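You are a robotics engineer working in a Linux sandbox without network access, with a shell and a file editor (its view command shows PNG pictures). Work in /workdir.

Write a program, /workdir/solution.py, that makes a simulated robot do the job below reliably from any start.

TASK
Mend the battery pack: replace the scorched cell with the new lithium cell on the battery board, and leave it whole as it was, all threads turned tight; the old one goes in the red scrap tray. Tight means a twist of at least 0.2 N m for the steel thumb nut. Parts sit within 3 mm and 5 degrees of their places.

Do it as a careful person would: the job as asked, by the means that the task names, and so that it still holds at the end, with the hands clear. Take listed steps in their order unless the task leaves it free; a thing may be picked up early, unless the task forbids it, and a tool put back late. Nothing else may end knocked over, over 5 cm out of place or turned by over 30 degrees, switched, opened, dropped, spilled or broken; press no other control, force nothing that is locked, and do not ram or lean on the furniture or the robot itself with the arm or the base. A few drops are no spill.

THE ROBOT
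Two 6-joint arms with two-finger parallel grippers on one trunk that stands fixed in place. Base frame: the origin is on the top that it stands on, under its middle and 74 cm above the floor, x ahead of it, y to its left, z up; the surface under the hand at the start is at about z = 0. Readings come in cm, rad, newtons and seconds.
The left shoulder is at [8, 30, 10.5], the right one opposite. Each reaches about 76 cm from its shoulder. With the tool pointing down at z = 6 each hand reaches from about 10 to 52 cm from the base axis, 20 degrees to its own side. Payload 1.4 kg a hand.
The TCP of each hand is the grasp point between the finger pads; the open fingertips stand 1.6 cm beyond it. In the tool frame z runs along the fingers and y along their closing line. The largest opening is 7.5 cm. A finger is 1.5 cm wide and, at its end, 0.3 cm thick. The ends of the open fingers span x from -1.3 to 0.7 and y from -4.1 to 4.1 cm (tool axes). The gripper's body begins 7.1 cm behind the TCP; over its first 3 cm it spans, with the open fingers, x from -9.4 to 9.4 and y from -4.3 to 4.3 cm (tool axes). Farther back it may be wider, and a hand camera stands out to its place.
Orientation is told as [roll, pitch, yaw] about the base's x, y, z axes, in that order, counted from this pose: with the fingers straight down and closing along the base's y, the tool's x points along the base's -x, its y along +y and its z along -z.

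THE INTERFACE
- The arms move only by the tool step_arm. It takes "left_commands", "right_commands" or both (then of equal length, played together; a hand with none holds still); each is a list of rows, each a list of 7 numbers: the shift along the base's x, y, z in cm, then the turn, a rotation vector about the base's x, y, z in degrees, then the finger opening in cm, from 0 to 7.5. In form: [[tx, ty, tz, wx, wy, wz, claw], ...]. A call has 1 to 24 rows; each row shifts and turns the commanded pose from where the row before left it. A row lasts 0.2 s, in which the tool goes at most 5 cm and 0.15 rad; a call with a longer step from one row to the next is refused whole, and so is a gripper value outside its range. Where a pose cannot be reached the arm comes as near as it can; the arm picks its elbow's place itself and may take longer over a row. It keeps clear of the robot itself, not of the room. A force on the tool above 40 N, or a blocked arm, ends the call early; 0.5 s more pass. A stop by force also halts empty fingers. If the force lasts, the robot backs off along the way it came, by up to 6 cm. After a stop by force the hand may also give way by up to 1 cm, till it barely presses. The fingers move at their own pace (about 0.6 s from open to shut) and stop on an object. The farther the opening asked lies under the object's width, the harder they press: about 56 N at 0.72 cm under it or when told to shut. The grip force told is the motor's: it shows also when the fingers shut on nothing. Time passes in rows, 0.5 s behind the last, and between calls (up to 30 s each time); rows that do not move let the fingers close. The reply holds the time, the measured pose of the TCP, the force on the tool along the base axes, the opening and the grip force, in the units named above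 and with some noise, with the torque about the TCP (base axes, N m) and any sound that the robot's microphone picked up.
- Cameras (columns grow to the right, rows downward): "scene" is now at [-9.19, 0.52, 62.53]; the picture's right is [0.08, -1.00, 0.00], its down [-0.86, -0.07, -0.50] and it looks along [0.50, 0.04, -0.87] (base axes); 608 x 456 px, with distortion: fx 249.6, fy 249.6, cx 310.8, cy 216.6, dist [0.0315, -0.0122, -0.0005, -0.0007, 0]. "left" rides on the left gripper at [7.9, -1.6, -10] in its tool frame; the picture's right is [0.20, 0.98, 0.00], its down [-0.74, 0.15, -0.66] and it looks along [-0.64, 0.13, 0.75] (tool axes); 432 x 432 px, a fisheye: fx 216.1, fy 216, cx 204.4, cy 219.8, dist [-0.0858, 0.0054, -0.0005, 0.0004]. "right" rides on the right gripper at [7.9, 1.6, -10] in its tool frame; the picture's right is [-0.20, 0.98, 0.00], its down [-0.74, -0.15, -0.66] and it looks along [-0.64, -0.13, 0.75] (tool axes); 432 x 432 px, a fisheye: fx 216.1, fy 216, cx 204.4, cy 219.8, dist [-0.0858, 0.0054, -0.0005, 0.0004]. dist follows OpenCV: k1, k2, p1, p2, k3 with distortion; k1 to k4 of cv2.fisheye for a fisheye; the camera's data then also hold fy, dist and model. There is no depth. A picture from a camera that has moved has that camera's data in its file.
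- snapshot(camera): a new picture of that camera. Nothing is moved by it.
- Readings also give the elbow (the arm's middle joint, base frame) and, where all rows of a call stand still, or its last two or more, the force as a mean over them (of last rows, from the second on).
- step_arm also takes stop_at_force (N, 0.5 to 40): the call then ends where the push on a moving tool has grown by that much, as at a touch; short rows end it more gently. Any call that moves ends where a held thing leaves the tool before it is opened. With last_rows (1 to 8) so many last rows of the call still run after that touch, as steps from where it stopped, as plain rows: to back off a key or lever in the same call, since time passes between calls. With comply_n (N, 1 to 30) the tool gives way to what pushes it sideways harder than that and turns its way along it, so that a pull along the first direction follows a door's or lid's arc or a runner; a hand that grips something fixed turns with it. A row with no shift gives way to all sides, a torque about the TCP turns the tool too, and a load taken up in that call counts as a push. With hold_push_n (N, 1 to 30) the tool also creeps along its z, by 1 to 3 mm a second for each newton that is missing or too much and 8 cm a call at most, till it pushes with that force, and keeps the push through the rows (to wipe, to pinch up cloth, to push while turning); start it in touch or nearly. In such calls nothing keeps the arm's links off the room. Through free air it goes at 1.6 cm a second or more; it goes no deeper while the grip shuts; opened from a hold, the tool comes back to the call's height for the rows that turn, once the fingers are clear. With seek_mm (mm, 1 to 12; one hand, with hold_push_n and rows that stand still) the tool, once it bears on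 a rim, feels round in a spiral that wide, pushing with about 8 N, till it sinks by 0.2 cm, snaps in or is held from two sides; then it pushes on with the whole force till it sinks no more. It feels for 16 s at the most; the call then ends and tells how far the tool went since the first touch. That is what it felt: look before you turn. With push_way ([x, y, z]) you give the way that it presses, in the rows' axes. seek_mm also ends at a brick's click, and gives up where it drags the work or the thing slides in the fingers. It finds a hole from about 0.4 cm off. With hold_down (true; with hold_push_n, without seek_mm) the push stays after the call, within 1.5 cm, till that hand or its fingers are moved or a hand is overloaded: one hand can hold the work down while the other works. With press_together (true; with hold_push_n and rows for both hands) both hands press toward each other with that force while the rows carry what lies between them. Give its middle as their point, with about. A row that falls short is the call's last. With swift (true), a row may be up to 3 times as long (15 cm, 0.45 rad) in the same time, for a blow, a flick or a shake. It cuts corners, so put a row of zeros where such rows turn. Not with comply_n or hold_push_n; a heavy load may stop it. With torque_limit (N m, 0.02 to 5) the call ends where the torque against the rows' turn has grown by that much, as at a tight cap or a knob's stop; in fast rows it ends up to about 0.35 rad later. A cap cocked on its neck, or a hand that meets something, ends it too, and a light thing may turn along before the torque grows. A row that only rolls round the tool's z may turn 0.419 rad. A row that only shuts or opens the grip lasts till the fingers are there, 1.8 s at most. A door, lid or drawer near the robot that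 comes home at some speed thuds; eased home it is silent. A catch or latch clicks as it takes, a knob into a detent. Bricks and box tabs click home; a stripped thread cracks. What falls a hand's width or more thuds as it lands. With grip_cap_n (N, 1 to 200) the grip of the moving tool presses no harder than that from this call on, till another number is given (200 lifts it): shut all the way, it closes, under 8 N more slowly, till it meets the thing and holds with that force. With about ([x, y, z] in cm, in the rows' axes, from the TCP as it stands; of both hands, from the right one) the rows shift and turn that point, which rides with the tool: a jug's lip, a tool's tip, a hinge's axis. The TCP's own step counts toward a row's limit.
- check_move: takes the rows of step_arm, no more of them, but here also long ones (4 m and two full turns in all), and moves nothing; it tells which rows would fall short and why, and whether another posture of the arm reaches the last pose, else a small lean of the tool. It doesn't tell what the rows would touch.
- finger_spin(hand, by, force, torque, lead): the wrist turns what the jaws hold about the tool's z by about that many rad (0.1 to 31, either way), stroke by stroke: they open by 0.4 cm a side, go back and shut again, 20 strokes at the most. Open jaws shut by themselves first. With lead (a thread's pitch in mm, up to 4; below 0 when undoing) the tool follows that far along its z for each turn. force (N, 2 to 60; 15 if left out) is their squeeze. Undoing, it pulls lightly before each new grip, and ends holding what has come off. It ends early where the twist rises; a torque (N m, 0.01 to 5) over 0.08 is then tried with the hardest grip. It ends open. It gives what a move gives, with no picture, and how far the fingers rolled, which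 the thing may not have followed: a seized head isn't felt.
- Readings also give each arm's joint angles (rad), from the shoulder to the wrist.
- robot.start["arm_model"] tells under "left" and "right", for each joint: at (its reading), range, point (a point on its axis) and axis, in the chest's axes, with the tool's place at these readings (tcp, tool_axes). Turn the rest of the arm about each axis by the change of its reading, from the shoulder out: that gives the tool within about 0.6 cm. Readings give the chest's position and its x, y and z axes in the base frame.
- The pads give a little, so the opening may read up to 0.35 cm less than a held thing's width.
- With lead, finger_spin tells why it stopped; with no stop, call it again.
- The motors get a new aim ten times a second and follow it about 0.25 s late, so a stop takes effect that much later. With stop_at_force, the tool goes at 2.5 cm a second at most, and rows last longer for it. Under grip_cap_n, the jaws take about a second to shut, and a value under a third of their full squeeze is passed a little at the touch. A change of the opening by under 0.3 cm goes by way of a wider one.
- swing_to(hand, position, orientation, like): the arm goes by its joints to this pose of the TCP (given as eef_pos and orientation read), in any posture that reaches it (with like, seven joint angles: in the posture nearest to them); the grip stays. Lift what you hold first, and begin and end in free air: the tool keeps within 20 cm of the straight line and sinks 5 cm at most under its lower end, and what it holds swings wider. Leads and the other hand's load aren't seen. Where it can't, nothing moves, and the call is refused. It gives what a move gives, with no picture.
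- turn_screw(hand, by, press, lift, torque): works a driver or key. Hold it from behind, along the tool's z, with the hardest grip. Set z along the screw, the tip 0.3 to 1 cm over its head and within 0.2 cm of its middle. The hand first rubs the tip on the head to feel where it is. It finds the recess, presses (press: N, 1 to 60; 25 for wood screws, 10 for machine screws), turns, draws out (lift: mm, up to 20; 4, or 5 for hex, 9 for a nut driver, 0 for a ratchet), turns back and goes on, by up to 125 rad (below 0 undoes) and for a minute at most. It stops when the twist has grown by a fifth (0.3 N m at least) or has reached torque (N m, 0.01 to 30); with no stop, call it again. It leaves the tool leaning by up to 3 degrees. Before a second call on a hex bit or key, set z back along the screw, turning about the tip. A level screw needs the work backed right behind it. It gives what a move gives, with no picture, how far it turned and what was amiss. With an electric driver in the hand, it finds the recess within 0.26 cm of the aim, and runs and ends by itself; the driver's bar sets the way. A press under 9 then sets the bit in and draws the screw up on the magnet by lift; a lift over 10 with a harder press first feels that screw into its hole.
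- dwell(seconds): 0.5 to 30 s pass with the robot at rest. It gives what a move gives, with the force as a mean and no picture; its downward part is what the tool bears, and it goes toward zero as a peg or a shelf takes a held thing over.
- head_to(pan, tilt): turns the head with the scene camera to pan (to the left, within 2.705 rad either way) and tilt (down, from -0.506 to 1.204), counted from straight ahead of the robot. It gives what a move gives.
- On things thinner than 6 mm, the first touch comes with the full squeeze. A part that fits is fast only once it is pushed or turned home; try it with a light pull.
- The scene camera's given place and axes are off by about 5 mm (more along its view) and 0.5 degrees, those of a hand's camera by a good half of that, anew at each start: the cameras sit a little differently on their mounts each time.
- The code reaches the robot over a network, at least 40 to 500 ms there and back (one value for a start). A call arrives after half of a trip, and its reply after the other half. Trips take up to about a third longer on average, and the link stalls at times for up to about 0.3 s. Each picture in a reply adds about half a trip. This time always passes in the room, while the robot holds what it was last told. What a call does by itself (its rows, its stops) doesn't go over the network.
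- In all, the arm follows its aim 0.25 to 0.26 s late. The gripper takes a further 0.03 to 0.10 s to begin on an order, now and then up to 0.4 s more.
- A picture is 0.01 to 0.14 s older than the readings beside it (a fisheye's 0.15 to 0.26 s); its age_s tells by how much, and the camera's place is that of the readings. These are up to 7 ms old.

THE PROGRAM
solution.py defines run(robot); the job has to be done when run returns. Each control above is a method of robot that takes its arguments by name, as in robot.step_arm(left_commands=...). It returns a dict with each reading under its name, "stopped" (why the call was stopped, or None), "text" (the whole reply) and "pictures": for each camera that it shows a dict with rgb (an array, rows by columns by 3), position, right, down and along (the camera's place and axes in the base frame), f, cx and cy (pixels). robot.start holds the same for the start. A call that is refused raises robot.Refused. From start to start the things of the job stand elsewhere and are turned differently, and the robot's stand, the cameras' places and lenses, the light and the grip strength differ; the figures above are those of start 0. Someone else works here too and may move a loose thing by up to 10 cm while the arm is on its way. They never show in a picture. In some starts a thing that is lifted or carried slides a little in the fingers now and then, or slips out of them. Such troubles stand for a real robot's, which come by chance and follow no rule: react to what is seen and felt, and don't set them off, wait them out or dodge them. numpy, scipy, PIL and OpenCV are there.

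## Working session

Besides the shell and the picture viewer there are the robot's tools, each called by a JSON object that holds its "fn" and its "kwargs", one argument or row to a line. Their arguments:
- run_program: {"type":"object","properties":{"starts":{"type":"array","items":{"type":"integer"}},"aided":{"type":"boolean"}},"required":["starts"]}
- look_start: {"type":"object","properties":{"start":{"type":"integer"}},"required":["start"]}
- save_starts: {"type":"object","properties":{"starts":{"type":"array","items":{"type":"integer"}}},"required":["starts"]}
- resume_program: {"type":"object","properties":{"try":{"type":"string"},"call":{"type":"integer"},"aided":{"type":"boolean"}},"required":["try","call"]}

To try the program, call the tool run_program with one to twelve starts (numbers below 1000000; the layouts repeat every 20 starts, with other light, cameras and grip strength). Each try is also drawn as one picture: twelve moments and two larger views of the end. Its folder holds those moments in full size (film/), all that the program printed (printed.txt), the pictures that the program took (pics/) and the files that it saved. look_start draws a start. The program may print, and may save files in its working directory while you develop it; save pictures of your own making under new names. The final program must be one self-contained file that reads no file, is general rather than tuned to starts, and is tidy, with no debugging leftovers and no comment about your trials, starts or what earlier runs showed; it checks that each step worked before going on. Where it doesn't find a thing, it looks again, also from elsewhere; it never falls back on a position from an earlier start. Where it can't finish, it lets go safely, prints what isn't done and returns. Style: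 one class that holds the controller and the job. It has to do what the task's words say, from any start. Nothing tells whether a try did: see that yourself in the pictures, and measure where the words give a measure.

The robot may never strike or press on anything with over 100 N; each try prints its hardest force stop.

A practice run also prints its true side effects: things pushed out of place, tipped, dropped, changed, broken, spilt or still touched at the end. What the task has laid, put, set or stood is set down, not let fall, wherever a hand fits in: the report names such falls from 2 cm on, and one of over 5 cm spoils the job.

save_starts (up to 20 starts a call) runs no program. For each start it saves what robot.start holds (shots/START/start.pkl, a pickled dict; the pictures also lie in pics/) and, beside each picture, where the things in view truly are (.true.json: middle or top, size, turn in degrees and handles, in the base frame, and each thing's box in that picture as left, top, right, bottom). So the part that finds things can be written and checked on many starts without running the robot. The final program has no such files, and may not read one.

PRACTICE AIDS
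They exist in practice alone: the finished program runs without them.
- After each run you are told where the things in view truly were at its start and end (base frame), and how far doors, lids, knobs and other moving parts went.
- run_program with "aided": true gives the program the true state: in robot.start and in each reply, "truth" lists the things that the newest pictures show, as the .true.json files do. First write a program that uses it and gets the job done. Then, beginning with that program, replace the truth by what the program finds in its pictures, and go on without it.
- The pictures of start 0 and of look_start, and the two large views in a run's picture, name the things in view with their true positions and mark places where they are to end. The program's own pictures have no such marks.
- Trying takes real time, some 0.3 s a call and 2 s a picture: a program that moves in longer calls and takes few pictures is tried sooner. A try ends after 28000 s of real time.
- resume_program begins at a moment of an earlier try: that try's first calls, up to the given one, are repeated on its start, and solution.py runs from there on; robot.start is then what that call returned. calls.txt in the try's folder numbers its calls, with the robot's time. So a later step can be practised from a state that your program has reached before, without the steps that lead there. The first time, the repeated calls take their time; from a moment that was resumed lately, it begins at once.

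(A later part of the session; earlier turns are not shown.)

```bash
cd /workdir; sed -n 420,800p dev/sol.py
```

```text
        maps.update({-colour: 1 - member for colour, member in maps.items()})
        balanced = cv2.GaussianBlur(rgb, (0, 0), .6) * (100 / np.exp(mat))
        return Record(pic=pic, T=T, rgb=balanced, maps=maps, free=free, lens=free)

    def find_edges(self, view, outline, reach):
        """For each point of an outline (camera frame) the nearest fitting edge, within reach pixels."""
        points = outline[:, :3]
        at = project(view.pic, points)
        along = unit(project(view.pic, points + .02 * outline[:, 3:6]) - at)
        outward = project(view.pic, points + .02 * outline[:, 6:9]) - at
        across = along[:, ::-1] * [1, -1]
        across *= np.sign((outward * across).sum(1))[:, None]
        steps = np.arange(-reach - 2, reach + 2.1, .5)
        scan = at[:, None] + steps[:, None] * across[:, None]
        colour = sum(sample(view.rgb, scan + d * along[:, None]) for d in (-1, 0, 1)) / 3
        slope = norm(colour[:, 5:-3] - colour[:, 3:-5], axis=2)
        fitting = np.ones_like(slope)
        for kind in set(outline[:, 9].astype(int)) - {ANY}:
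            member = sample(view.maps[kind], scan[outline[:, 9] == kind])
            fitting[outline[:, 9] == kind] = member[:, :-8] - member[:, 8:]
        peak = np.zeros(slope.shape, bool)
        peak[:, 1:-1] = (slope[:, 1:-1] >= slope[:, :-2]) & (slope[:, 1:-1] > slope[:, 2:])
        score = fitting * np.sqrt(slope) / (1 + (steps[4:-4] / reach) ** 2 / 2)
        score *= peak & (fitting > .3) & (slope > 3)
        i, j = np.arange(len(points)), np.clip(score.argmax(1), 1, score.shape[1] - 2)
        a, b, c = slope[i, j - 1], slope[i, j], slope[i, j + 1]
        offset = steps[4:-4][j] + np.clip(.25 * (a - c) / (a - 2 * b + c - 1e-6), -.25, .25)
        seen = sample(view.free, at) > .9
        return at + offset[:, None] * across, across, seen & (score.max(1) > 0), seen

    def align(self, views, outlines, place, spread, reaches):
        """Fits unknowns x, each within about its spread, so that each outline lies on the edges in its view.

        An outline is a function of the eye; place(x) gives for each the pose of its body before the camera."""
        spread = np.array(spread, float)
        loose, x = np.flatnonzero(spread), np.zeros(len(spread))

        def miss(x):
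            pixels = [project(view.pic, apply(T, part[:, :3])) for view, T, part in zip(views, place(x), parts)]
            return ((np.vstack(pixels) - hit) * across).sum(1)[found]

        for reach in reaches:
            parts = [outline(inv(T)[:3, 3]) for T, outline in zip(place(x), outlines)]
            edges = [self.find_edges(view, carried(T, part), reach) for view, T, part in zip(views, place(x), parts)]
            hit, across, found, seen = map(np.concatenate, zip(*edges))
            for scale in (reach / 2, reach / 3, reach / 5, reach / 5):
                e = miss(x)
                J = np.stack([(miss(x + 1e-4 * np.eye(len(x))[k]) - e) / 1e-4 for k in loose], 1)
                weight = 1 / (1 + (e / scale) ** 2) / (2 * scale) ** 2
                H = J.T @ (J * weight[:, None]) + np.diag(spread[loose] ** -2)
                x[loose] -= np.linalg.solve(H, J.T @ (weight * e) + x[loose] / spread[loose] ** 2)
        e, doubt, good = miss(x), np.zeros(len(x)), found.copy()
        doubt[loose], good[found] = np.sqrt(np.diag(inv(H))), abs(e) < .8
        cuts = np.cumsum([len(part) for part in parts])[:-1]
        return Record(T=place(x)[0], poses=place(x), x=x, doubt=doubt, good=good.sum(),
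                      share=good.sum() / max(1, seen.sum()),
                      each=[(g.sum(), s.sum()) for g, s in zip(np.split(good, cuts), np.split(seen, cuts))])

    def solids(self, *but):
        """The pose and the box of everything known on the mat."""
        solids = [(np.eye(4), box) for box in (STAND, *RESTS, *LEAFLET)]
        solids += [(self.pack, box) for box in (PLATE, SOCKETS, PLUG, *POSTS, *STUDS)]
        for thing in self.things:
            if thing.T is not None and all(thing is not other for other in but):
                boxes = TRAY_PARTS if thing.kind is TRAY else [(-thing.kind.half, thing.kind.half)]
                solids += [(thing.T, box) for box in boxes]
        return solids

    def in_sight(self, points, eye, *but):
        """Which points no known thing hides from eye."""
        keep = np.ones(points.shape[:-1], bool)
        for frame, box in self.solids(*but):
            keep &= ~hidden(apply(inv(frame), points), apply(inv(frame), eye), box)
        return keep

    def unhidden(self, T, rows, eye, *but):
        return rows[self.in_sight(apply(T, rows[:, :3]), apply(T, eye), *but)]

    def thing_outline(self, thing, T, eye, colour=None):
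        return self.unhidden(T, outline_of(thing, eye, thing.colour if colour is None else colour), eye, thing)

    def board_outline(self, eye):
        rows = [box_outline(MAT, None, BLUE, 1.)] + [box_outline(box, eye, -BLUE, .5) for box in (STAND, *RESTS)]
        return self.unhidden(np.eye(4), np.vstack(rows), eye)

    def pack_outline(self, eye):
        base = box_outline(BASE, eye, ORANGE, .35)
        base = base[(abs(base[:, 1]) > 5.3) | (base[:, 2] < BASE[0][2] + .01)]
        rows = np.vstack([box_outline(PLATE, None, -BLUE, .4), base, box_outline(PLUG, eye, YELLOW, .3)])
        seated = [carried(thing.seat, self.thing_outline(thing, thing.T, apply(inv(thing.seat), eye)))
                  for thing in self.things if thing.seat is not None]
        return np.vstack([self.unhidden(self.pack, rows, eye), *seated])

    def locate(self, view, guess, spread, reaches, pivot):
        """Fits the camera's pose over the board and the pack's place on it."""
        def place(x):
            T = guess @ nudge(x, pivot)
            return T, T @ self.pack @ nudge(x[6:])
        return self.align((view, view), (self.board_outline, self.pack_outline), place,
                          [*spread, .25, .25, 0, 0, 0, .025], reaches)

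    def finger_outline(self, width):
        rows = []
        for side in (-1, 1):
            for corners, outward, step in ((FINGER_OUTER, side, .2), (FINGER_INNER, -side, .25)):
                corners = (np.array(corners) + [0, width / 2, 0]) * [1, side, 1]
                rows += [line(a, b, (0, outward, 0), ANY, step) for a, b in zip(corners, corners[1:])]
            a, b = np.array([(.58, width / 2 + y, FINGER_TIP) for y in (.14, .22)]) * [1, side, 1]
            rows.append(line(a, b, (0, 0, 1), ANY, .02))
        return np.vstack(rows)

    def mask_gripper(self, view, hand):
        """Takes the hand's own fingers and body out of the picture's free area."""
        mask = np.zeros(view.free.shape, np.uint8)
        finger = np.array([(.6, 0, FINGER_TIP), (.6, .33, FINGER_TIP), (-1, 0, FINGER_TIP), (-1, .33, FINGER_TIP),
                           *FINGER_OUTER, *FINGER_INNER, (.8, 0, -6.5), (.8, 2.7, -5), (.8, 2.7, -7), (-6, 0, -7)])
        parts = [(part + [0, hand.width / 2, 0]) * [1, side, 1]
                 for part in (finger[[0, 1, 2, 3, 4, 5, 7, 8, 9]], finger[[5, 6, 8, 9, 10, 11, 12, 13, 14]])
                 for side in (-1, 1)]
        parts += [np.array([(x, y + dy, z) for x in (-5, 1) for dy in (0, 2.5) for z in (-5.3, -14)])
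                  for y in (-5, -2.5, 0, 2.5)]
        for part in parts:
            pixels = project(view.pic, apply(hand.mount, part))
            cv2.fillConvexPoly(mask, cv2.convexHull(np.round(pixels).astype(np.int32)), 1)
        view.free = view.lens * (1 - cv2.dilate(mask, np.ones((7, 7), np.uint8)))

    def blue_score(self, view, poses, rim):
        """How well the mat's blue ends at a rim, for each of these poses of it before the camera."""
        points = np.vstack([rim[:, :3] - .9 * rim[:, 6:9], rim[:, :3] + .9 * rim[:, 6:9]])
        blue = cv2.GaussianBlur(view.maps[BLUE], (0, 0), 1.5)
        pixels = project(view.pic, spread_over(poses, points))
        inner, outer = np.split(sample(blue, pixels), 2, axis=1)
        seen = np.minimum(*np.split(sample(view.free, pixels), 2, axis=1))
        return ((inner - outer) * seen * np.sign(rim[:, 9])).sum(1)

    def board_score(self, view, poses):
        plate = carried(self.pack, box_outline(PLATE, None, -BLUE, .8))
        rim = np.vstack([box_outline(MAT, None, BLUE, 1.5), plate, box_outline(STAND, None, -BLUE, .8)])
        return self.blue_score(view, poses, rim)

    def board_in(self, pic):
        """The board's pose in the base frame from a picture of the scene camera, or None."""
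        eye = inv(camera_pose(pic))
        view = self.make_view(pic, eye @ shift(30, 0))
        best = np.array([32., 0., 0.])
        for span, step in (((16, 24, .3), (1.5, 1.5, .1)), ((1.5, 1.5, .08), (.5, .5, .02))):
            grid = np.stack(np.meshgrid(*[np.arange(-a, a + 1e-6, b) for a, b in zip(span, step)]), -1)
            grid = best + grid.reshape(-1, 3)
            poses = np.array([eye @ pose(turn([0, 0, yaw]), (x, y, 0)) for x, y, yaw in grid])
            pick = self.board_score(view, poses).argmax()
            best = grid[pick]
        view = self.make_view(pic, poses[pick])
        fit = self.locate(view, view.T, [2, 2, 1, .015, .015, .1], (5, 3, 2, 1.5), (0, 0, 0))
        if fit.good < 90 or fit.share < .35:
            return None
        found = inv(eye) @ fit.T
        return pose(turn([0, 0, rotvec(found)[2]]), [*found[:2, 3], 0])

    def look(self, hand, touching=False):
        """Takes a picture with the hand's camera and learns from it where the hand truly is."""
        pic = self.robot.snapshot(camera=hand.name)['pictures'][hand.name]
        view = self.make_view(pic, hand.mount @ inv(self.where(hand)))
        self.mask_gripper(view, hand)
        self.carry(hand)
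        tcp = self.where(hand)[:3, 3]
        fit = None
        if hand.sights:
            fit = self.locate(view, view.T, [.5] * 3 + [.03] * 3, (7, 4, 2, 1.5), tcp)
        if fit is None or fit.share < .6:
            steps = np.radians(np.arange(-8, 8.1, 1.6))
            poses = np.array([view.T @ nudge([0, 0, 0, *angles], tcp) for angles in lattice(steps, steps, steps)])
            best = poses[self.board_score(view, poses).argmax()]
            wide = self.locate(view, best, [1.] * 3 + [.05] * 3, (12, 8, 5, 3, 2, 1.5), tcp)
            if fit is None or wide.good > fit.good:
                fit = wide
        view.located = fit.good >= 50 and fit.share >= .5 and fit.doubt[:3].max() < .35
        view.shows_pack = view.located and fit.each[1][0] > max(50, .45 * fit.each[1][1])
        if view.located:
            view.T = fit.T
            if view.shows_pack:
                self.pack = inv(fit.T) @ fit.poses[1]
            if not touching:
                self.learn(hand, inv(fit.T) @ hand.mount)
            self.carry(hand)
        view.tool = inv(view.T) @ hand.mount
        return view

    def carry(self, hand):
        """Moves the poses of things along with the hand and the pack."""
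        if hand.load is not None:
            hand.load.T = self.where(hand) @ hand.grip
        for thing in self.things:
            if thing.seat is not None:
                thing.T = self.pack @ thing.seat

    def calibrate(self, hand):
        """Finds how the camera sits on the hand from the open fingers in its picture."""
        view = self.look(hand)
        view.free = view.lens
        fit = self.align([view], [lambda eye: self.finger_outline(hand.width)],
                         lambda x: [hand.mount @ nudge(x, inv(hand.mount)[:3, 3])], [.4] * 3 + [.005] * 3,
                         (12, 7, 4, 2, 1.5))
        if not view.located or fit.share < .7:
            return False
        hand.mount, hand.sights = fit.T, []
        self.learn(hand, inv(view.T) @ hand.mount)
        return True

    # ---------------------------------------------------------------- the arms

    def make_hand(self, name, side):
        start = self.robot.start
        model = start['arm_model'][name]
        chest = pose(np.array(start['chest axes']).T, start['chest position'])
        hand = Record(name=name, side=side, zero=np.array(model['at'])[JOINTS], limits=np.array(model['range'])[JOINTS],
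                      points=apply(chest, model['point'])[JOINTS],
                      axes=unit(np.array(model['axis'])[JOINTS] @ chest[:3, :3].T),
                      tool=chest @ pose(turn(rotvec(np.array(model['tool_axes']).T)), model['tcp']),
                      errors=np.zeros(9), sights=[], sag=np.zeros(6), play=PLAY.copy(), load=None, grip=None,
                      first_grip=None, claw=7.5, away=False)
        hand.q = hand.aim = hand.zero.copy()
        hand.command = self.read_pose(start, name)
        hand.mount = inv(camera_pose(start['pictures'][name])) @ hand.command
        return hand

    def read_pose(self, reply, name):
        R = Rotation.from_euler('xyz', reply[name + '_orientation']).as_matrix()
        return pose(R @ TOOL_DOWN, reply[name + '_eef_pos'])

    def chain(self, hand, q):
        """The tool's pose in the base frame at these joint angles, and its Jacobian."""
        T, axes, points = np.eye(4), [], []
        for axis, point, angle in zip(hand.axes, hand.points, q - hand.zero):
            axes.append(T[:3, :3] @ axis)
            points.append(apply(T, point))
            R = turn(axis * angle)
            T = T @ pose(R, point - R @ point)
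        T = T @ hand.tool
        return T, np.hstack([np.cross(axes, T[:3, 3] - points), axes]).T

    def model(self, hand, q, exact=True):
        """The tool's true pose in the board frame at these joint readings, and its Jacobian."""
        T, J = self.chain(hand, q + hand.errors[:6])
        to_board = inv(self.board)
        T = shift(*hand.errors[6:]) @ to_board @ T
        if exact and hand.sights:
            age = np.arange(len(hand.sights))[::-1]
            far = (((hand.sight_q - q) * [1, 1, 1, 1, 1, .4]) ** 2).sum(1)
            weight = 1 / (far + .004 * (1 + np.minimum(age, 8))) ** 2
            T = moved(T, weight @ hand.rests / (weight.sum() + 1 / .2 ** 2))
        return T, np.kron(np.eye(2), to_board[:3, :3]) @ J

    def where(self, hand):
        return self.model(hand, hand.q)[0]

    def learn(self, hand, true):
        """Fits the joints' offsets and the arm's place to all sights; the rest belongs to the last one."""
        hand.sights.append((hand.q.copy(), true))
        weight = 1 / np.array([.15] * 3 + [.008] * 3)
        prior = 1 / np.array([.035] * 6 + [1., 1., .3])
        for _ in range(2):
            A, b = [np.diag(prior)], [-prior * hand.errors]
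            for q, seen in hand.sights:
                T, J = self.model(hand, q, exact=False)
                A.append(np.hstack([J, np.eye(6)[:, :3]]) * weight[:, None])
                b.append(gap(seen, T) * weight)
            hand.errors = hand.errors + np.linalg.lstsq(np.vstack(A), np.concatenate(b), rcond=None)[0]
        hand.sight_q = np.array([q for q, _ in hand.sights])
        hand.rests = np.array([gap(seen, self.model(hand, q, exact=False)[0]) for q, seen in hand.sights])
        self.carry(hand)

    def offset(self, hand, p):
        """The level way from the arm's upright axis to p."""
        return (p - apply(inv(self.board), hand.points[0]))[..., :2]

    def bearing(self, hand, p):
        return np.arctan2(*self.offset(hand, p)[::-1])

    def reaches(self, hand, goal):
        q = self.solve(hand, goal)
        off = gap(goal, self.model(hand, q)[0])
        return norm(off[:3]) < .1 and norm(off[3:]) < .02 and abs(hand.limits.T - q).min() > .06

    def passes(self, hand, goal):
        """Whether the arm gets down to the goal, and a little nearer to its base, without meeting the robot."""
        inward = shift(*-unit(self.offset(hand, goal[:3, 3])), -.3)
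        path = [self.solve(hand, T) for T in (self.raised(hand, goal), goal, inward @ goal)]
        poses = [hand.command] + [self.chain(hand, q)[0] for q in [(hand.q + path[0]) / 2, *path]]
        steps = [gap(b, a) for a, b in zip(poses, poses[1:])]
        rows = [[*step[:3].tolist(), *np.degrees(step[3:]).tolist(), hand.claw] for step in steps]
        verdict = self.robot.check_move(**{hand.name + '_commands': rows})['text']
        return "robot's body" not in verdict and 'other arm' not in verdict

    def solve(self, hand, goal, q=None, wrist=False):
        """Joint readings that bring the tool to the goal's place, and as near to its turn as they can."""
        low, high = hand.limits[:, 0] + .03, hand.limits[:, 1] - .03
        if q is None:
            bearing, q = self.bearing(hand, goal[:3, 3]), hand.zero.copy()
            q[0] = (bearing + yaw_of(self.board)) * np.sign(hand.axes[0, 2])
            q[5] = wrapped(yaw_of(goal) - bearing) * np.sign(hand.axes[5, 2])
        q = np.clip(q, low, high)
        weight = np.array([1., 1., not wrist, 2., 2., 2.])
        for _ in range(40):
            T, J = self.model(hand, q)
            A, e = J * weight[:, None], gap(goal, T) * weight
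            loose = np.array([True, not wrist, not wrist, True, True, True])
            for _ in range(3):
                step = np.zeros(6)
                step[loose] = np.linalg.solve(A[:, loose].T @ A[:, loose] + .02 * np.eye(loose.sum()),
                                              A[:, loose].T @ e)
                stuck = ((q >= high) & (step > 0)) | ((q <= low) & (step < 0))
                if not stuck.any():
                    break
                loose &= ~stuck
            q = np.clip(q + step * min(1, .4 / (abs(step).max() + 1e-9)), low, high)
            if abs(step).max() < 1e-4:
                break
        return q

    def take(self, reply):
        """Keeps the readings of a reply."""
        for hand in self.hands:
            if hand.name + '_eef_pos' in reply:
                hand.q = self.joints_for(hand, self.read_pose(reply, hand.name),
                                         np.array(reply[hand.name + '_joint angles'])[JOINTS])
                hand.width = reply[hand.name + '_gripper_width']
                hand.force = np.array(reply[hand.name + '_contact_force'])
                hand.moment = np.array(reply[hand.name + '_moment'])
        return reply

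    def joints_for(self, hand, T, q):
        """The joint readings near q at which the tool's pose reads T."""
        for _ in range(3):
            now, J = self.chain(hand, q)
            q = q + np.linalg.lstsq(J, gap(T, now), rcond=1e-4)[0]
        return q

    def play(self, hand, aims, claw=None, **options):
        """Sends the motors through these joint aims, one row each. Returns whether nothing stopped them."""
        if claw is not None:
            hand.claw = claw
        low, high = hand.limits[:, 0] + .005, hand.limits[:, 1] - .005
        poses = [hand.command] + [self.chain(hand, np.clip(q, low, high))[0] for q in aims]
        rows = []
        for a, b in zip(poses, poses[1:]):
            step = gap(b, a)
            n = int(max(norm(step[:3]) / 4.5, norm(step[3:]) / .148)) + 1
            rows += [[*(step[:3] / n).tolist(), *np.degrees(step[3:] / n).tolist(), hand.claw]] * n
        hand.command, hand.aim, done = poses[-1], aims[-1], True
        for first in range(0, len(rows), 24):
            reply = self.take(self.robot.step_arm(**{hand.name + '_commands': rows[first:first + 24]}, **options))
            if reply['stopped'] or 'out of reach' in reply['text']:
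                self.take(self.robot.dwell(seconds=.6))
                hand.aim, hand.sag, done = hand.q.copy(), np.zeros(6), False
                hand.aim[5] -= self.chain(hand, hand.q)[1][3:, 5] @ hand.moment / STIFFNESS[5]
                hand.command = self.chain(hand, hand.aim)[0]
                break
        thing = hand.load
        if thing is not None and hand.width < 2 * thing.kind.half[0] - .5:
            hand.load, thing.T = None, None
            raise RuntimeError(f'the {thing.name} slipped out of the fingers')
        return done

    def rest(self, hand, claw=None, rows=1, **options):
        """Lets the joints stay where they are, free of strain, while the fingers move."""
        self.play(hand, [hand.q + hand.sag] * rows, claw, **options)

    def preload(self, hand, q, push):
        """How far the aims must lie off the joints for the tool to bear down with push newtons."""
        lead = -push * self.chain(hand, q)[1][2] / 100 / STIFFNESS
        return lead + np.sign(lead) * hand.play * [0, 1, 1, 0, 0, 0]

    def follow(self, hand, path, claw=None, still=2, push=None, **options):
        """Follows a path of joint angles, each aim ahead by the lag that friction will cause.

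        In free air (no push) it learns that lag; else it bears down with push newtons."""
        aims, before, way = [], hand.q, np.zeros(6)
        for q in path:
            now = np.sign(q - before) * (abs(q - before) * LEVER > .04)
            way, before = np.where(now == 0, way, now), np.where(now == 0, before, q)
            aims.append(q + hand.sag + way * hand.play + self.preload(hand, q, push or 0))
```

```bash
cd /workdir; sed -n 800,1160p dev/sol.py
```

```text
            aims.append(q + hand.sag + way * hand.play + self.preload(hand, q, push or 0))
        done = self.play(hand, aims + aims[-1:] * still, claw, **options)
        if done and still and push is None and norm(hand.force) < 7:
            miss = np.clip(path[-1] - hand.q, -.016, .016)
            hand.sag = np.clip(hand.sag + .45 * miss, -.08, .08)
            hand.play = np.clip(hand.play + .12 * way * miss, .5 * PLAY, 1.8 * PLAY)
        return done

    def path(self, hand, goal, pace, start):
        """Joint angles along the straight line to the goal, pace cm apart."""
        end = self.solve(hand, goal)
        a, b = self.model(hand, start)[0], self.model(hand, end)[0]
        step = gap(b, a)
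        haste = .35 if min(start[2], end[2]) < STRETCHED and pace > 1 else 1
        n = int(max(norm(step[:3]) / pace, norm(step[3:]) / .12, abs(end - start).max() / .15) / haste) + 1
        path = []
        for s in np.arange(1, n) / n:
            q = start + s * (end - start)
            path.append(self.solve(hand, pose(self.model(hand, q)[0], a[:3, 3] + s * step[:3]), q))
        return path + [end]

    def move(self, hand, *goals, pace=3., claw=None, still=2, push=None):
        """Moves along straight lines through the goals."""
        path = []
        for goal in goals:
            path += self.path(hand, goal, pace, path[-1] if path else hand.q)
        off = gap(goals[-1], self.model(hand, path[-1])[0])
        if norm(off[:3]) > 1. or norm(off[3:]) > .6:
            raise RuntimeError(f'a pose is out of reach for the {hand.name} arm')
        if not self.follow(hand, path, claw, still, push):
            raise RuntimeError(f'the {hand.name} arm was stopped on its way')

    def press(self, hand, force):
        """Bears down or, below zero, pulls upward. Tells how far the hand rose."""
        before = self.where(hand)
        self.follow(hand, [hand.q], still=3, push=force)
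        return self.where(hand)[2, 3] - before[2, 3]

    def trim(self, hand, point, goal, within=.045, tries=8, yaw=None):
        """Brings a point of the tool to the goal with shoulder and wrist alone; returns what is left."""
        lead = np.zeros(6)
        for n in range(tries + 1):
            T, J = self.model(hand, hand.q)
            arm = T[:3, :3] @ point
            J = np.vstack([J[:3] + np.cross(J[3:].T, arm).T, J[5]])
            off = np.r_[goal - T[:3, 3] - arm, 0 if yaw is None else wrapped(yaw - yaw_of(T))]
            used = np.array([True, True, abs(off[2]) > 3 * within, yaw is not None])
            want, joints = np.zeros(6), np.array([3, 4, 1, 5])[used]
            want[joints] = np.linalg.solve(J[used][:, joints], off[used])
            want *= abs(want) * LEVER > within
            if n == tries or not want.any() or norm(hand.force) > 8:
                return off
            way, before = np.sign(want), hand.q
            lead = want + way * np.maximum(.8 * hand.play, way * lead)
            self.play(hand, [before + hand.sag + lead] * 2)
            lead -= hand.q - before

    # ---------------------------------------------------------------- finding things

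    def columns(self, points, *but):
        """For each solid, taken as a column on the mat, how far the points lie beside it, and its top."""
        for frame, box in self.solids(*but):
            heights = apply(frame, lattice(*zip(*box)))[:, 2]
            local = apply(inv(frame), points * [1, 1, 0] + [0, 0, heights.mean()])
            level = abs(frame[2, :3]) < .7
            yield norm(np.maximum(0, np.maximum(box[0] - local, local - box[1])) * level, axis=-1), heights.max()

    def room(self, points, *but):
        """For each point the distance to the nearest thing."""
        return np.min([np.hypot(beside, np.maximum(0, points[..., 2] - top))
                       for beside, top in self.columns(points, *but)], 0)

    def floor(self, places, thing):
        """The height on which a thing would rest at each place; nan where another thing is in its way."""
        away = [thing, *[hand.load for hand in self.hands], *[self.old] * (thing is self.tray)]
        floor = np.max([ground(places)] + [top * (beside < .3) for beside, top in self.columns(places, *away)], 0)
        if thing.kind is NUT:    # not on the other nut, nor on the holes of the loose bar, which look like one
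            taken = [nut.T[:3, 3] for nut in self.nuts if nut.T is not None and all(nut is not one for one in away)]
            if self.bar.seat is None and self.bar.T is not None:
                taken += list(apply(self.bar.T, lattice([0], [POST_Y, -POST_Y], [0])))
            for p in taken:
                floor[norm((places - p)[:, :2], axis=1) < 2] = np.nan
        return floor

    def rests(self, thing):
        """The ways in which a thing can rest on a level floor."""
        return [np.eye(4)] * thing.kind.round + [spin(yaw) @ tilted(tilt) for tilt, yaws in thing.kind.rests
                                                 for yaw in yaws]

    def leanings(self, thing):
        """The ways in which a long thing can rest with one end on something higher."""
        long = 2 if thing.kind is CELL else 1
        return [pose(turn(slope * np.cross(T[:3, long], [0, 0, 1]))) @ T for T in self.rests(thing)
                if abs(T[2, long]) < .1 and (thing.kind.round or abs(T[2, 2]) > .9) for slope in thing.kind.slopes]

    def likeness(self, view, thing, poses, strict=False):
        """How much the picture looks like the thing at each of these like poses; strict leaves hidden parts out."""
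        score, eye, rest = np.ones(len(poses)), inv(view.T)[:3, 3], poses[0]
        if thing.kind is CELL:
            poses = faced(poses, eye)
        for marks, colour in marks_of(thing, rest, eye):
            hopeful = score > .15
            points = spread_over(poses[hopeful], marks)
            pixels = project(view.pic, apply(view.T, points))
            seen = sample(view.free, pixels) * (not strict or self.in_sight(points, eye, thing))
            enough = len(marks) * (.33 if thing.kind is BAR else .7)
            score[hopeful] *= (sample(view.maps[colour], pixels) * seen).sum(1) / seen.sum(1).clip(enough)
        hopeful = score > .15
        if thing.kind is NUT and lies(NUT, rest):
            around = poses[hopeful, None, :3, 3] + arc(2., .3, ANY, 12)[:, :3]
            score[hopeful] *= .9 * sample(view.maps[BLUE], project(view.pic, apply(view.T, around))).mean(1) ** 2
        elif thing.kind is NUT:
            score[hopeful] *= self.disc_likeness(view, poses[hopeful])
        return score * (score > .15)

    def agreement(self, views, thing, poses):
        return np.prod([self.likeness(view, thing, poses, True) for view in views], 0) ** (1 / len(views))

    def disc_likeness(self, view, poses):
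        """How clearly a level nut stands out all round, and shows its dark hole, at each of these poses."""
        def tones(points):
            return sample(view.rgb, project(view.pic, points @ np.swapaxes(T[:, :3, :3], 1, 2) + T[:, None, :3, 3]))

        T, up, angles = view.T @ poses, np.array([0, 0, 1.]), ALL_YAWS[::2, None]
        sight = unit(inv(T)[:, None, :3, 3])
        side = unit(np.cross(sight, [0, .01, 1]))
        ways = np.cos(angles) * side + np.sin(angles) * np.cross(sight, side)
        rim, face = NUT.half[0] * unit(ways * [1, 1, 0]), NUT.half[2] * up * np.sign(sight)
        inside = tones(.65 * rim + up * (NUT.waist + DISC / 2 * np.clip(2 * sight, -1, 1)))
        around = tones(rim + .45 * ways + up * (NUT.waist + DISC / 2 * np.sign(ways)))
        ring, hole = (tones(face + arc(radius, 0, ANY, 6)[:, :3]).mean(1) for radius in (.6, .1))
        uneven = 6 + norm(inside - inside.mean(1, keepdims=True), axis=2).mean(1)
        step, pit = np.sort(norm(around - inside, axis=2)).T[1:7], (ring - hole).sum(1).clip(0)
        return (step / (step + uneven)).mean(0) * (.5 + .7 * pit / (pit + uneven))

    def fit_thing(self, views, thing, T, spread, reaches, colour=None):
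        """Fits a thing's pose, starting from T; the spread counts along the board's axes."""
        def outline(eye):
            return self.thing_outline(thing, T, eye, colour)

        fit = self.align(views, [outline] * len(views), lambda x: [view.T @ nudge(x, T[:3, 3]) @ T for view in views],
                         spread, reaches)
        fit.T = inv(views[0].T) @ fit.T
        return fit

    def clearness(self, view, thing, T):
        """Counts the edges that a thing at T has in the picture, less those that it should have and has not."""
        def step(way, side):
            return norm(sum(sample(view.rgb, at + .7 * way + s * side) - sample(view.rgb, at - .7 * way + s * side)
                            for s in (-1, 0, 1)), axis=1) / 3

        rows = carried(view.T @ T, self.thing_outline(thing, T, inv(view.T @ T)[:3, 3]))
        at = project(view.pic, rows[:, :3])
        along = unit(project(view.pic, rows[:, :3] + .02 * rows[:, 3:6]) - at)
        across = along[:, ::-1] * [1, -1]
        edge, grain = step(across, along), step(along, across / 2)
        return (edge / (edge + grain + 4) - .38) @ (sample(view.free, at) > .9)

    def places(self, thing, near=None, within=0., but=()):
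        """Points on the floor where a loose thing may be: on and around the mat, or within some cm of a point."""
        places = lattice(*[np.arange(low, high, thing.kind.step) for low, high in SEARCH], [0])
        if within:
            places = places[norm(places[:, :2] - near[:2], axis=1) < within]
        for p in but:
            places = places[norm(places[:, :2] - p[:2], axis=1) > 2]
        places[:, 2] = self.floor(places, thing)
        return places[places[:, 2] <= (MAT_TOP if thing.kind is TRAY else CLEAR)]

    def guesses(self, views, thing, places, rests, alike=.8):
        """The likeliest poses of a loose thing, each with its likeness; near ones with axes this alike count as one."""
        poses, scores, guesses = [], [], []
        for rest in rests if len(places) else ():
            some = np.tile(rest, (len(places), 1, 1))
            some[:, :3, 3] = places + [0, 0, height(thing.kind, rest)]
            rough = sum(self.likeness(view, thing, some) for view in views)
            some = some[np.argsort(-rough)[:min(150, np.count_nonzero(rough))]]
            if len(some):
                poses += list(some)
                scores += list(self.agreement(views, thing, some))
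        poses, scores = np.array(poses), np.array(scores)
        while len(guesses) < 10 and (scores > .25).any():
            T = poses[scores.argmax()]
            guesses.append((scores.max(), T))
            scores[(norm(poses[:, :3, 3] - T[:3, 3], axis=1) < 2) & (poses[:, :3, 2] @ T[:3, 2] > alike)] = 0
        return guesses

    def match(self, view, thing, T):
        """The best fit of a resting thing near T."""
        size = view.pic['f'] / norm(apply(view.T, T[:3, 3]))
        spread = [.5, .5, .2 * (thing.kind is BAR), 0, 0, .15]    # the bar is long enough to tell its own height
        fits = [self.fit_thing([view], thing, T, spread, [*np.ceil(size * np.array(reaches)), 1.5])
                for reaches in ((.6, .3), (.25, .25))]
        for fit in fits:
            fit.merit = .25 + self.clearness(view, thing, fit.T) / 25 if thing.kind is NUT else fit.share
        return max(fits, key=lambda fit: fit.merit * (fit.good >= 15))

    def tilted_guesses(self, views, thing, T):
        """Guesses from fits near T to several views at once, in which height and tilt are free."""
        colour, tilts = (DARK, (0, np.pi)) if thing.kind is BAR else (thing.colour, (0,))
        T = self.fit_thing(views, thing, T, [1, 1, 1, .3, .3, .15], (14, 11, 8, 5), colour).T
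        poses = [self.fit_thing(views, thing, T @ tilted(tilt), [.5] * 3 + [.15] * 3, (5, 4, 3, 2)).T for tilt in tilts]
        poses = [shift(z=max(0, ground(T[:3, 3]) + height(thing.kind, T) - T[2, 3])) @ T for T in poses]
        return [(self.agreement(views, thing, T[None])[0] - .05, T) for T in poses]

    def find(self, views, thing, guesses, least):
        """The best of the guessed poses of a thing whose edges fit the views with this merit at the least, or None."""
        best, most = None, 2 * least
        for score, T in guesses:
            fits = [self.match(view, thing, T) for view in views]
            fit, merit = max(fits, key=lambda fit: fit.merit), score + np.mean([fit.merit for fit in fits])
            if fit.good >= 15 and fit.merit > least and merit > most:
                best, most = fit.T, merit
        if best is None or thing.kind.round:
            return best
        return best @ spin(np.pi * (best[:3, 1] @ (self.pack if thing.T is None else thing.T)[:3, 1] < 0))

    def spot(self, view, thing, least=.575, but=()):
        """The pose of a loose thing anywhere in one view, or None."""
        guesses = self.guesses([view], thing, self.places(thing, but=but), self.rests(thing),
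                               -2 if thing.kind is NUT else .8)
        return self.find([view], thing, guesses, least)

    def scene_view(self):
        pic = self.robot.snapshot(camera='scene')['pictures']['scene']
        view = self.make_view(pic, inv(camera_pose(pic)) @ self.board)
        view.T = self.locate(view, view.T, [1, 1, 1, .015, .015, .02], (5, 3, 2, 1.5), (0, 0, 0)).T
        return view

    def find_pack(self):
        """Looks whether the pack has been moved, and where to."""
        self.make_way(None)
        view, steps = self.scene_view(), np.arange(-12, 12.1, .75)
        packs = np.array([shift(x, y) @ self.pack @ spin(yaw) for x, y, yaw in lattice(steps, steps, steps[::2] / 15)])
        best = packs[self.blue_score(view, view.T @ packs, box_outline(PLATE, None, -BLUE, .8)).argmax()]
        fits = [self.align([view], [self.pack_outline], lambda x: [view.T @ T @ nudge(x)], [.5, .5, 0, 0, 0, .05],
                           (3, 2, 1.5)) for T in (self.pack, best)]
        if fits[1].good > 1.3 * fits[0].good or fits[0].share > .5:
            self.pack = inv(view.T) @ max(fits, key=lambda fit: fit.good).T
        for hand in self.hands:
            self.carry(hand)

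    def close_views(self, points):
        """Views of some points from the free hands, each from another side; those that show most come first."""
        p, yaws = points.mean(0), ALL_YAWS
        for share, lean, hand in product((.85, .5), (.35, .1, .55), self.by_distance(p)):
            while hand.load is None:
                poses = [self.raised(hand, tool_pose(p + [0, 0, 7], yaw, lean)) for yaw in yaws]
                poses = [T for T in poses if self.in_sight(points, (T @ inv(hand.mount))[:3, 3]).mean() > share]
                tool = self.choose(hand, poses, 7.5)
                if tool is None:
                    break
                self.travel(hand, tool, claw=7.5)
                yield self.look(hand)
                yaws = yaws[np.cos(yaws - yaw_of(tool)) < .4]

    def glances(self):
        """Views of the board: from the head, then from the hands around the pack and all over the mat."""
        self.make_way(None)
        yield self.scene_view()
        for x, y in ((-4, -4), (4, -4), (4, 5), (-4, 5), (-6, 20), (8, 20), (-6, -20), (8, -20), (3, 33), (3, -33)):
            yield from islice(self.close_views(np.array([[x, y, 3.]])), 1)

    def hints(self, thing):
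        """Poses at which a loose thing may be: its last one, then what looks a little like it anywhere."""
        last, thing.T, tried = thing.T, None, []
        if last is not None:
            yield last
        if thing.kind is CELL and self.old is not None and self.old.seat is None:
            yield self.pack @ thing.place
        for view in self.glances():
            for _ in range(3):
                T = self.spot(view, thing, .35, tried)
                if T is None:
                    break
                tried.append(T[:3, 3])
                yield T

    def examine(self, thing, hint):
        """Looks from close by whether a loose thing is near a pose; returns how it rests there, or None."""
        p, middle = hint[:3, 3], apply(hint, np.linspace(-.8, .8, 7)[:, None] * thing.kind.half * (thing.kind.half > 3))
        views = list(islice(self.close_views(middle), 1 if thing.kind is TRAY else 2))
        if not views:
            return hint if thing.kind is TRAY else None
        places = self.places(thing, p, 4. if thing.kind.slopes else 2.5)
        guesses = [(.4, hint), *self.guesses(views, thing, places, self.rests(thing))]
        if thing.kind.slopes:
            places = np.vstack([places, places[places[:, 2] > MAT_TOP] * [1, 1, 0] + [0, 0, MAT_TOP]])
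            for _, T in guesses[:5] + self.guesses(views, thing, places, self.leanings(thing), .97)[:5]:
                guesses += [guess for guess in self.tilted_guesses(views, thing, T) if guess[0] > .15]
        return self.find(views, thing, guesses, .55)

    def seek(self, thing):
        """Finds a loose thing. The thread may have caught a nut that has dropped onto its stud."""
        for hint in self.hints(thing):
            thing.T = self.examine(thing, hint)
            if thing.T is not None:
                if thing.kind is NUT and norm(gap(thing.T, self.pack @ thing.place)[[0, 1, 3, 4]]) < .6:
                    self.set_turns(thing, THREAD_TURNS)
                return
        raise RuntimeError(f'the {thing.name} is not to be seen')

    def still_there(self, view, thing):
        """Measures a loose thing's pose anew; returns False if it should be in sight and is not."""
        T = view.T @ thing.T
        pixels = project(view.pic, apply(T, self.thing_outline(thing, thing.T, inv(T)[:3, 3])[:, :3]))
        flips = (0, np.pi) if thing.kind is NUT else (0,)
        rests = [pose(thing.T) @ tilted(flip) for flip in flips] if thing.kind.round else self.rests(thing)
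        guesses = [(.5, thing.T), *self.guesses([view], thing, self.places(thing, thing.T[:3, 3], 1.5), rests)]
        T = self.find([view], thing, guesses, .45)
        if T is None:
            return (sample(view.free, pixels) > .9).sum() < 25
        thing.T = T
        return True

    def sits(self, view, thing):
        """Whether the picture shows a seated thing's edges where they belong."""
        return self.fit_thing([view], thing, thing.T, [.08] * 3 + [.01] * 3, (3, 2, 1.5), ANY).share > .55

    def shows(self, view, cell, heights, colour):
        """How much of a colour the near side of a cell shows at these heights; nan where it is hidden."""
        eye = inv(view.T)[:3, 3]
        points = apply(faced(cell.T, eye), lattice([CELL.half[0]], [0], heights))
        pixels = project(view.pic, apply(view.T, points))
        seen = self.in_sight(points, eye, cell) & (sample(view.free, pixels) > .9)
        return sample(view.maps[colour], pixels)[seen].mean() if seen.sum() > 1 else np.nan

    def find_scorched(self):
        """Finds the one cell in the pack whose wrapper has lost its green."""
        for view in self.glances():
            green = np.array([self.shows(view, cell, np.linspace(-1.5, 1.5, 7), GREEN) for cell in self.cells])
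            if (green < .25).sum() == 1 and (green > .5).sum() == len(green) - 1:
                self.old = self.cells[green.argmin()]
                self.old.name, self.old.colour, self.new.place = 'scorched cell', ANY, self.old.place
                return
        raise RuntimeError('no single cell looks scorched')

    def check_hold(self, hand, view):
        """Measures where the load lies in the fingers, in case it has slid. A cell seen end-on does not tell."""
        def grip(x, drop):
            return shift(*-(drop + x[6]) * view.tool[2, :3]) @ nudge(x, TIP - [0, 0, .5]) @ hand.grip

        thing, T = hand.load, view.tool @ hand.grip
        if thing.kind is CELL and abs(unit(inv(hand.mount @ hand.grip)[:3, 3])[2]) > .92:
            return
        girth = .03 * thing.kind.round    # a round thing looks a little thinner than it is
        drops = np.arange(0, thing.kind.depth, .7)
        trials = [(0, [.02, .03, .02, .005, .003, .005, .03], (2, 1.5)),
                  *[(drop, [.08, .05, .08, .015, .08, .015, .5], (9, 6, 4, 2, 1.5)) for drop in drops]]
        same, *others = (
            self.align([view], [lambda eye: self.thing_outline(thing, T, eye)],
                       lambda x: [hand.mount @ grip(x, drop) @ np.diag([1 + x[7], 1 + x[7], 1, 1])],
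                       [*spread, girth], reaches)
            for drop, spread, reaches in trials)
        drop, slid = max(zip(drops, others), key=lambda pair: pair[1].share)
        gain = .23 if thing.kind is NUT else .15
        if slid.share > max(.55, same.share + gain) and slid.good > max(15, same.good + 6):
            hand.grip = grip(slid.x, drop)
            self.carry(hand)

    # ---------------------------------------------------------------- moving things
```

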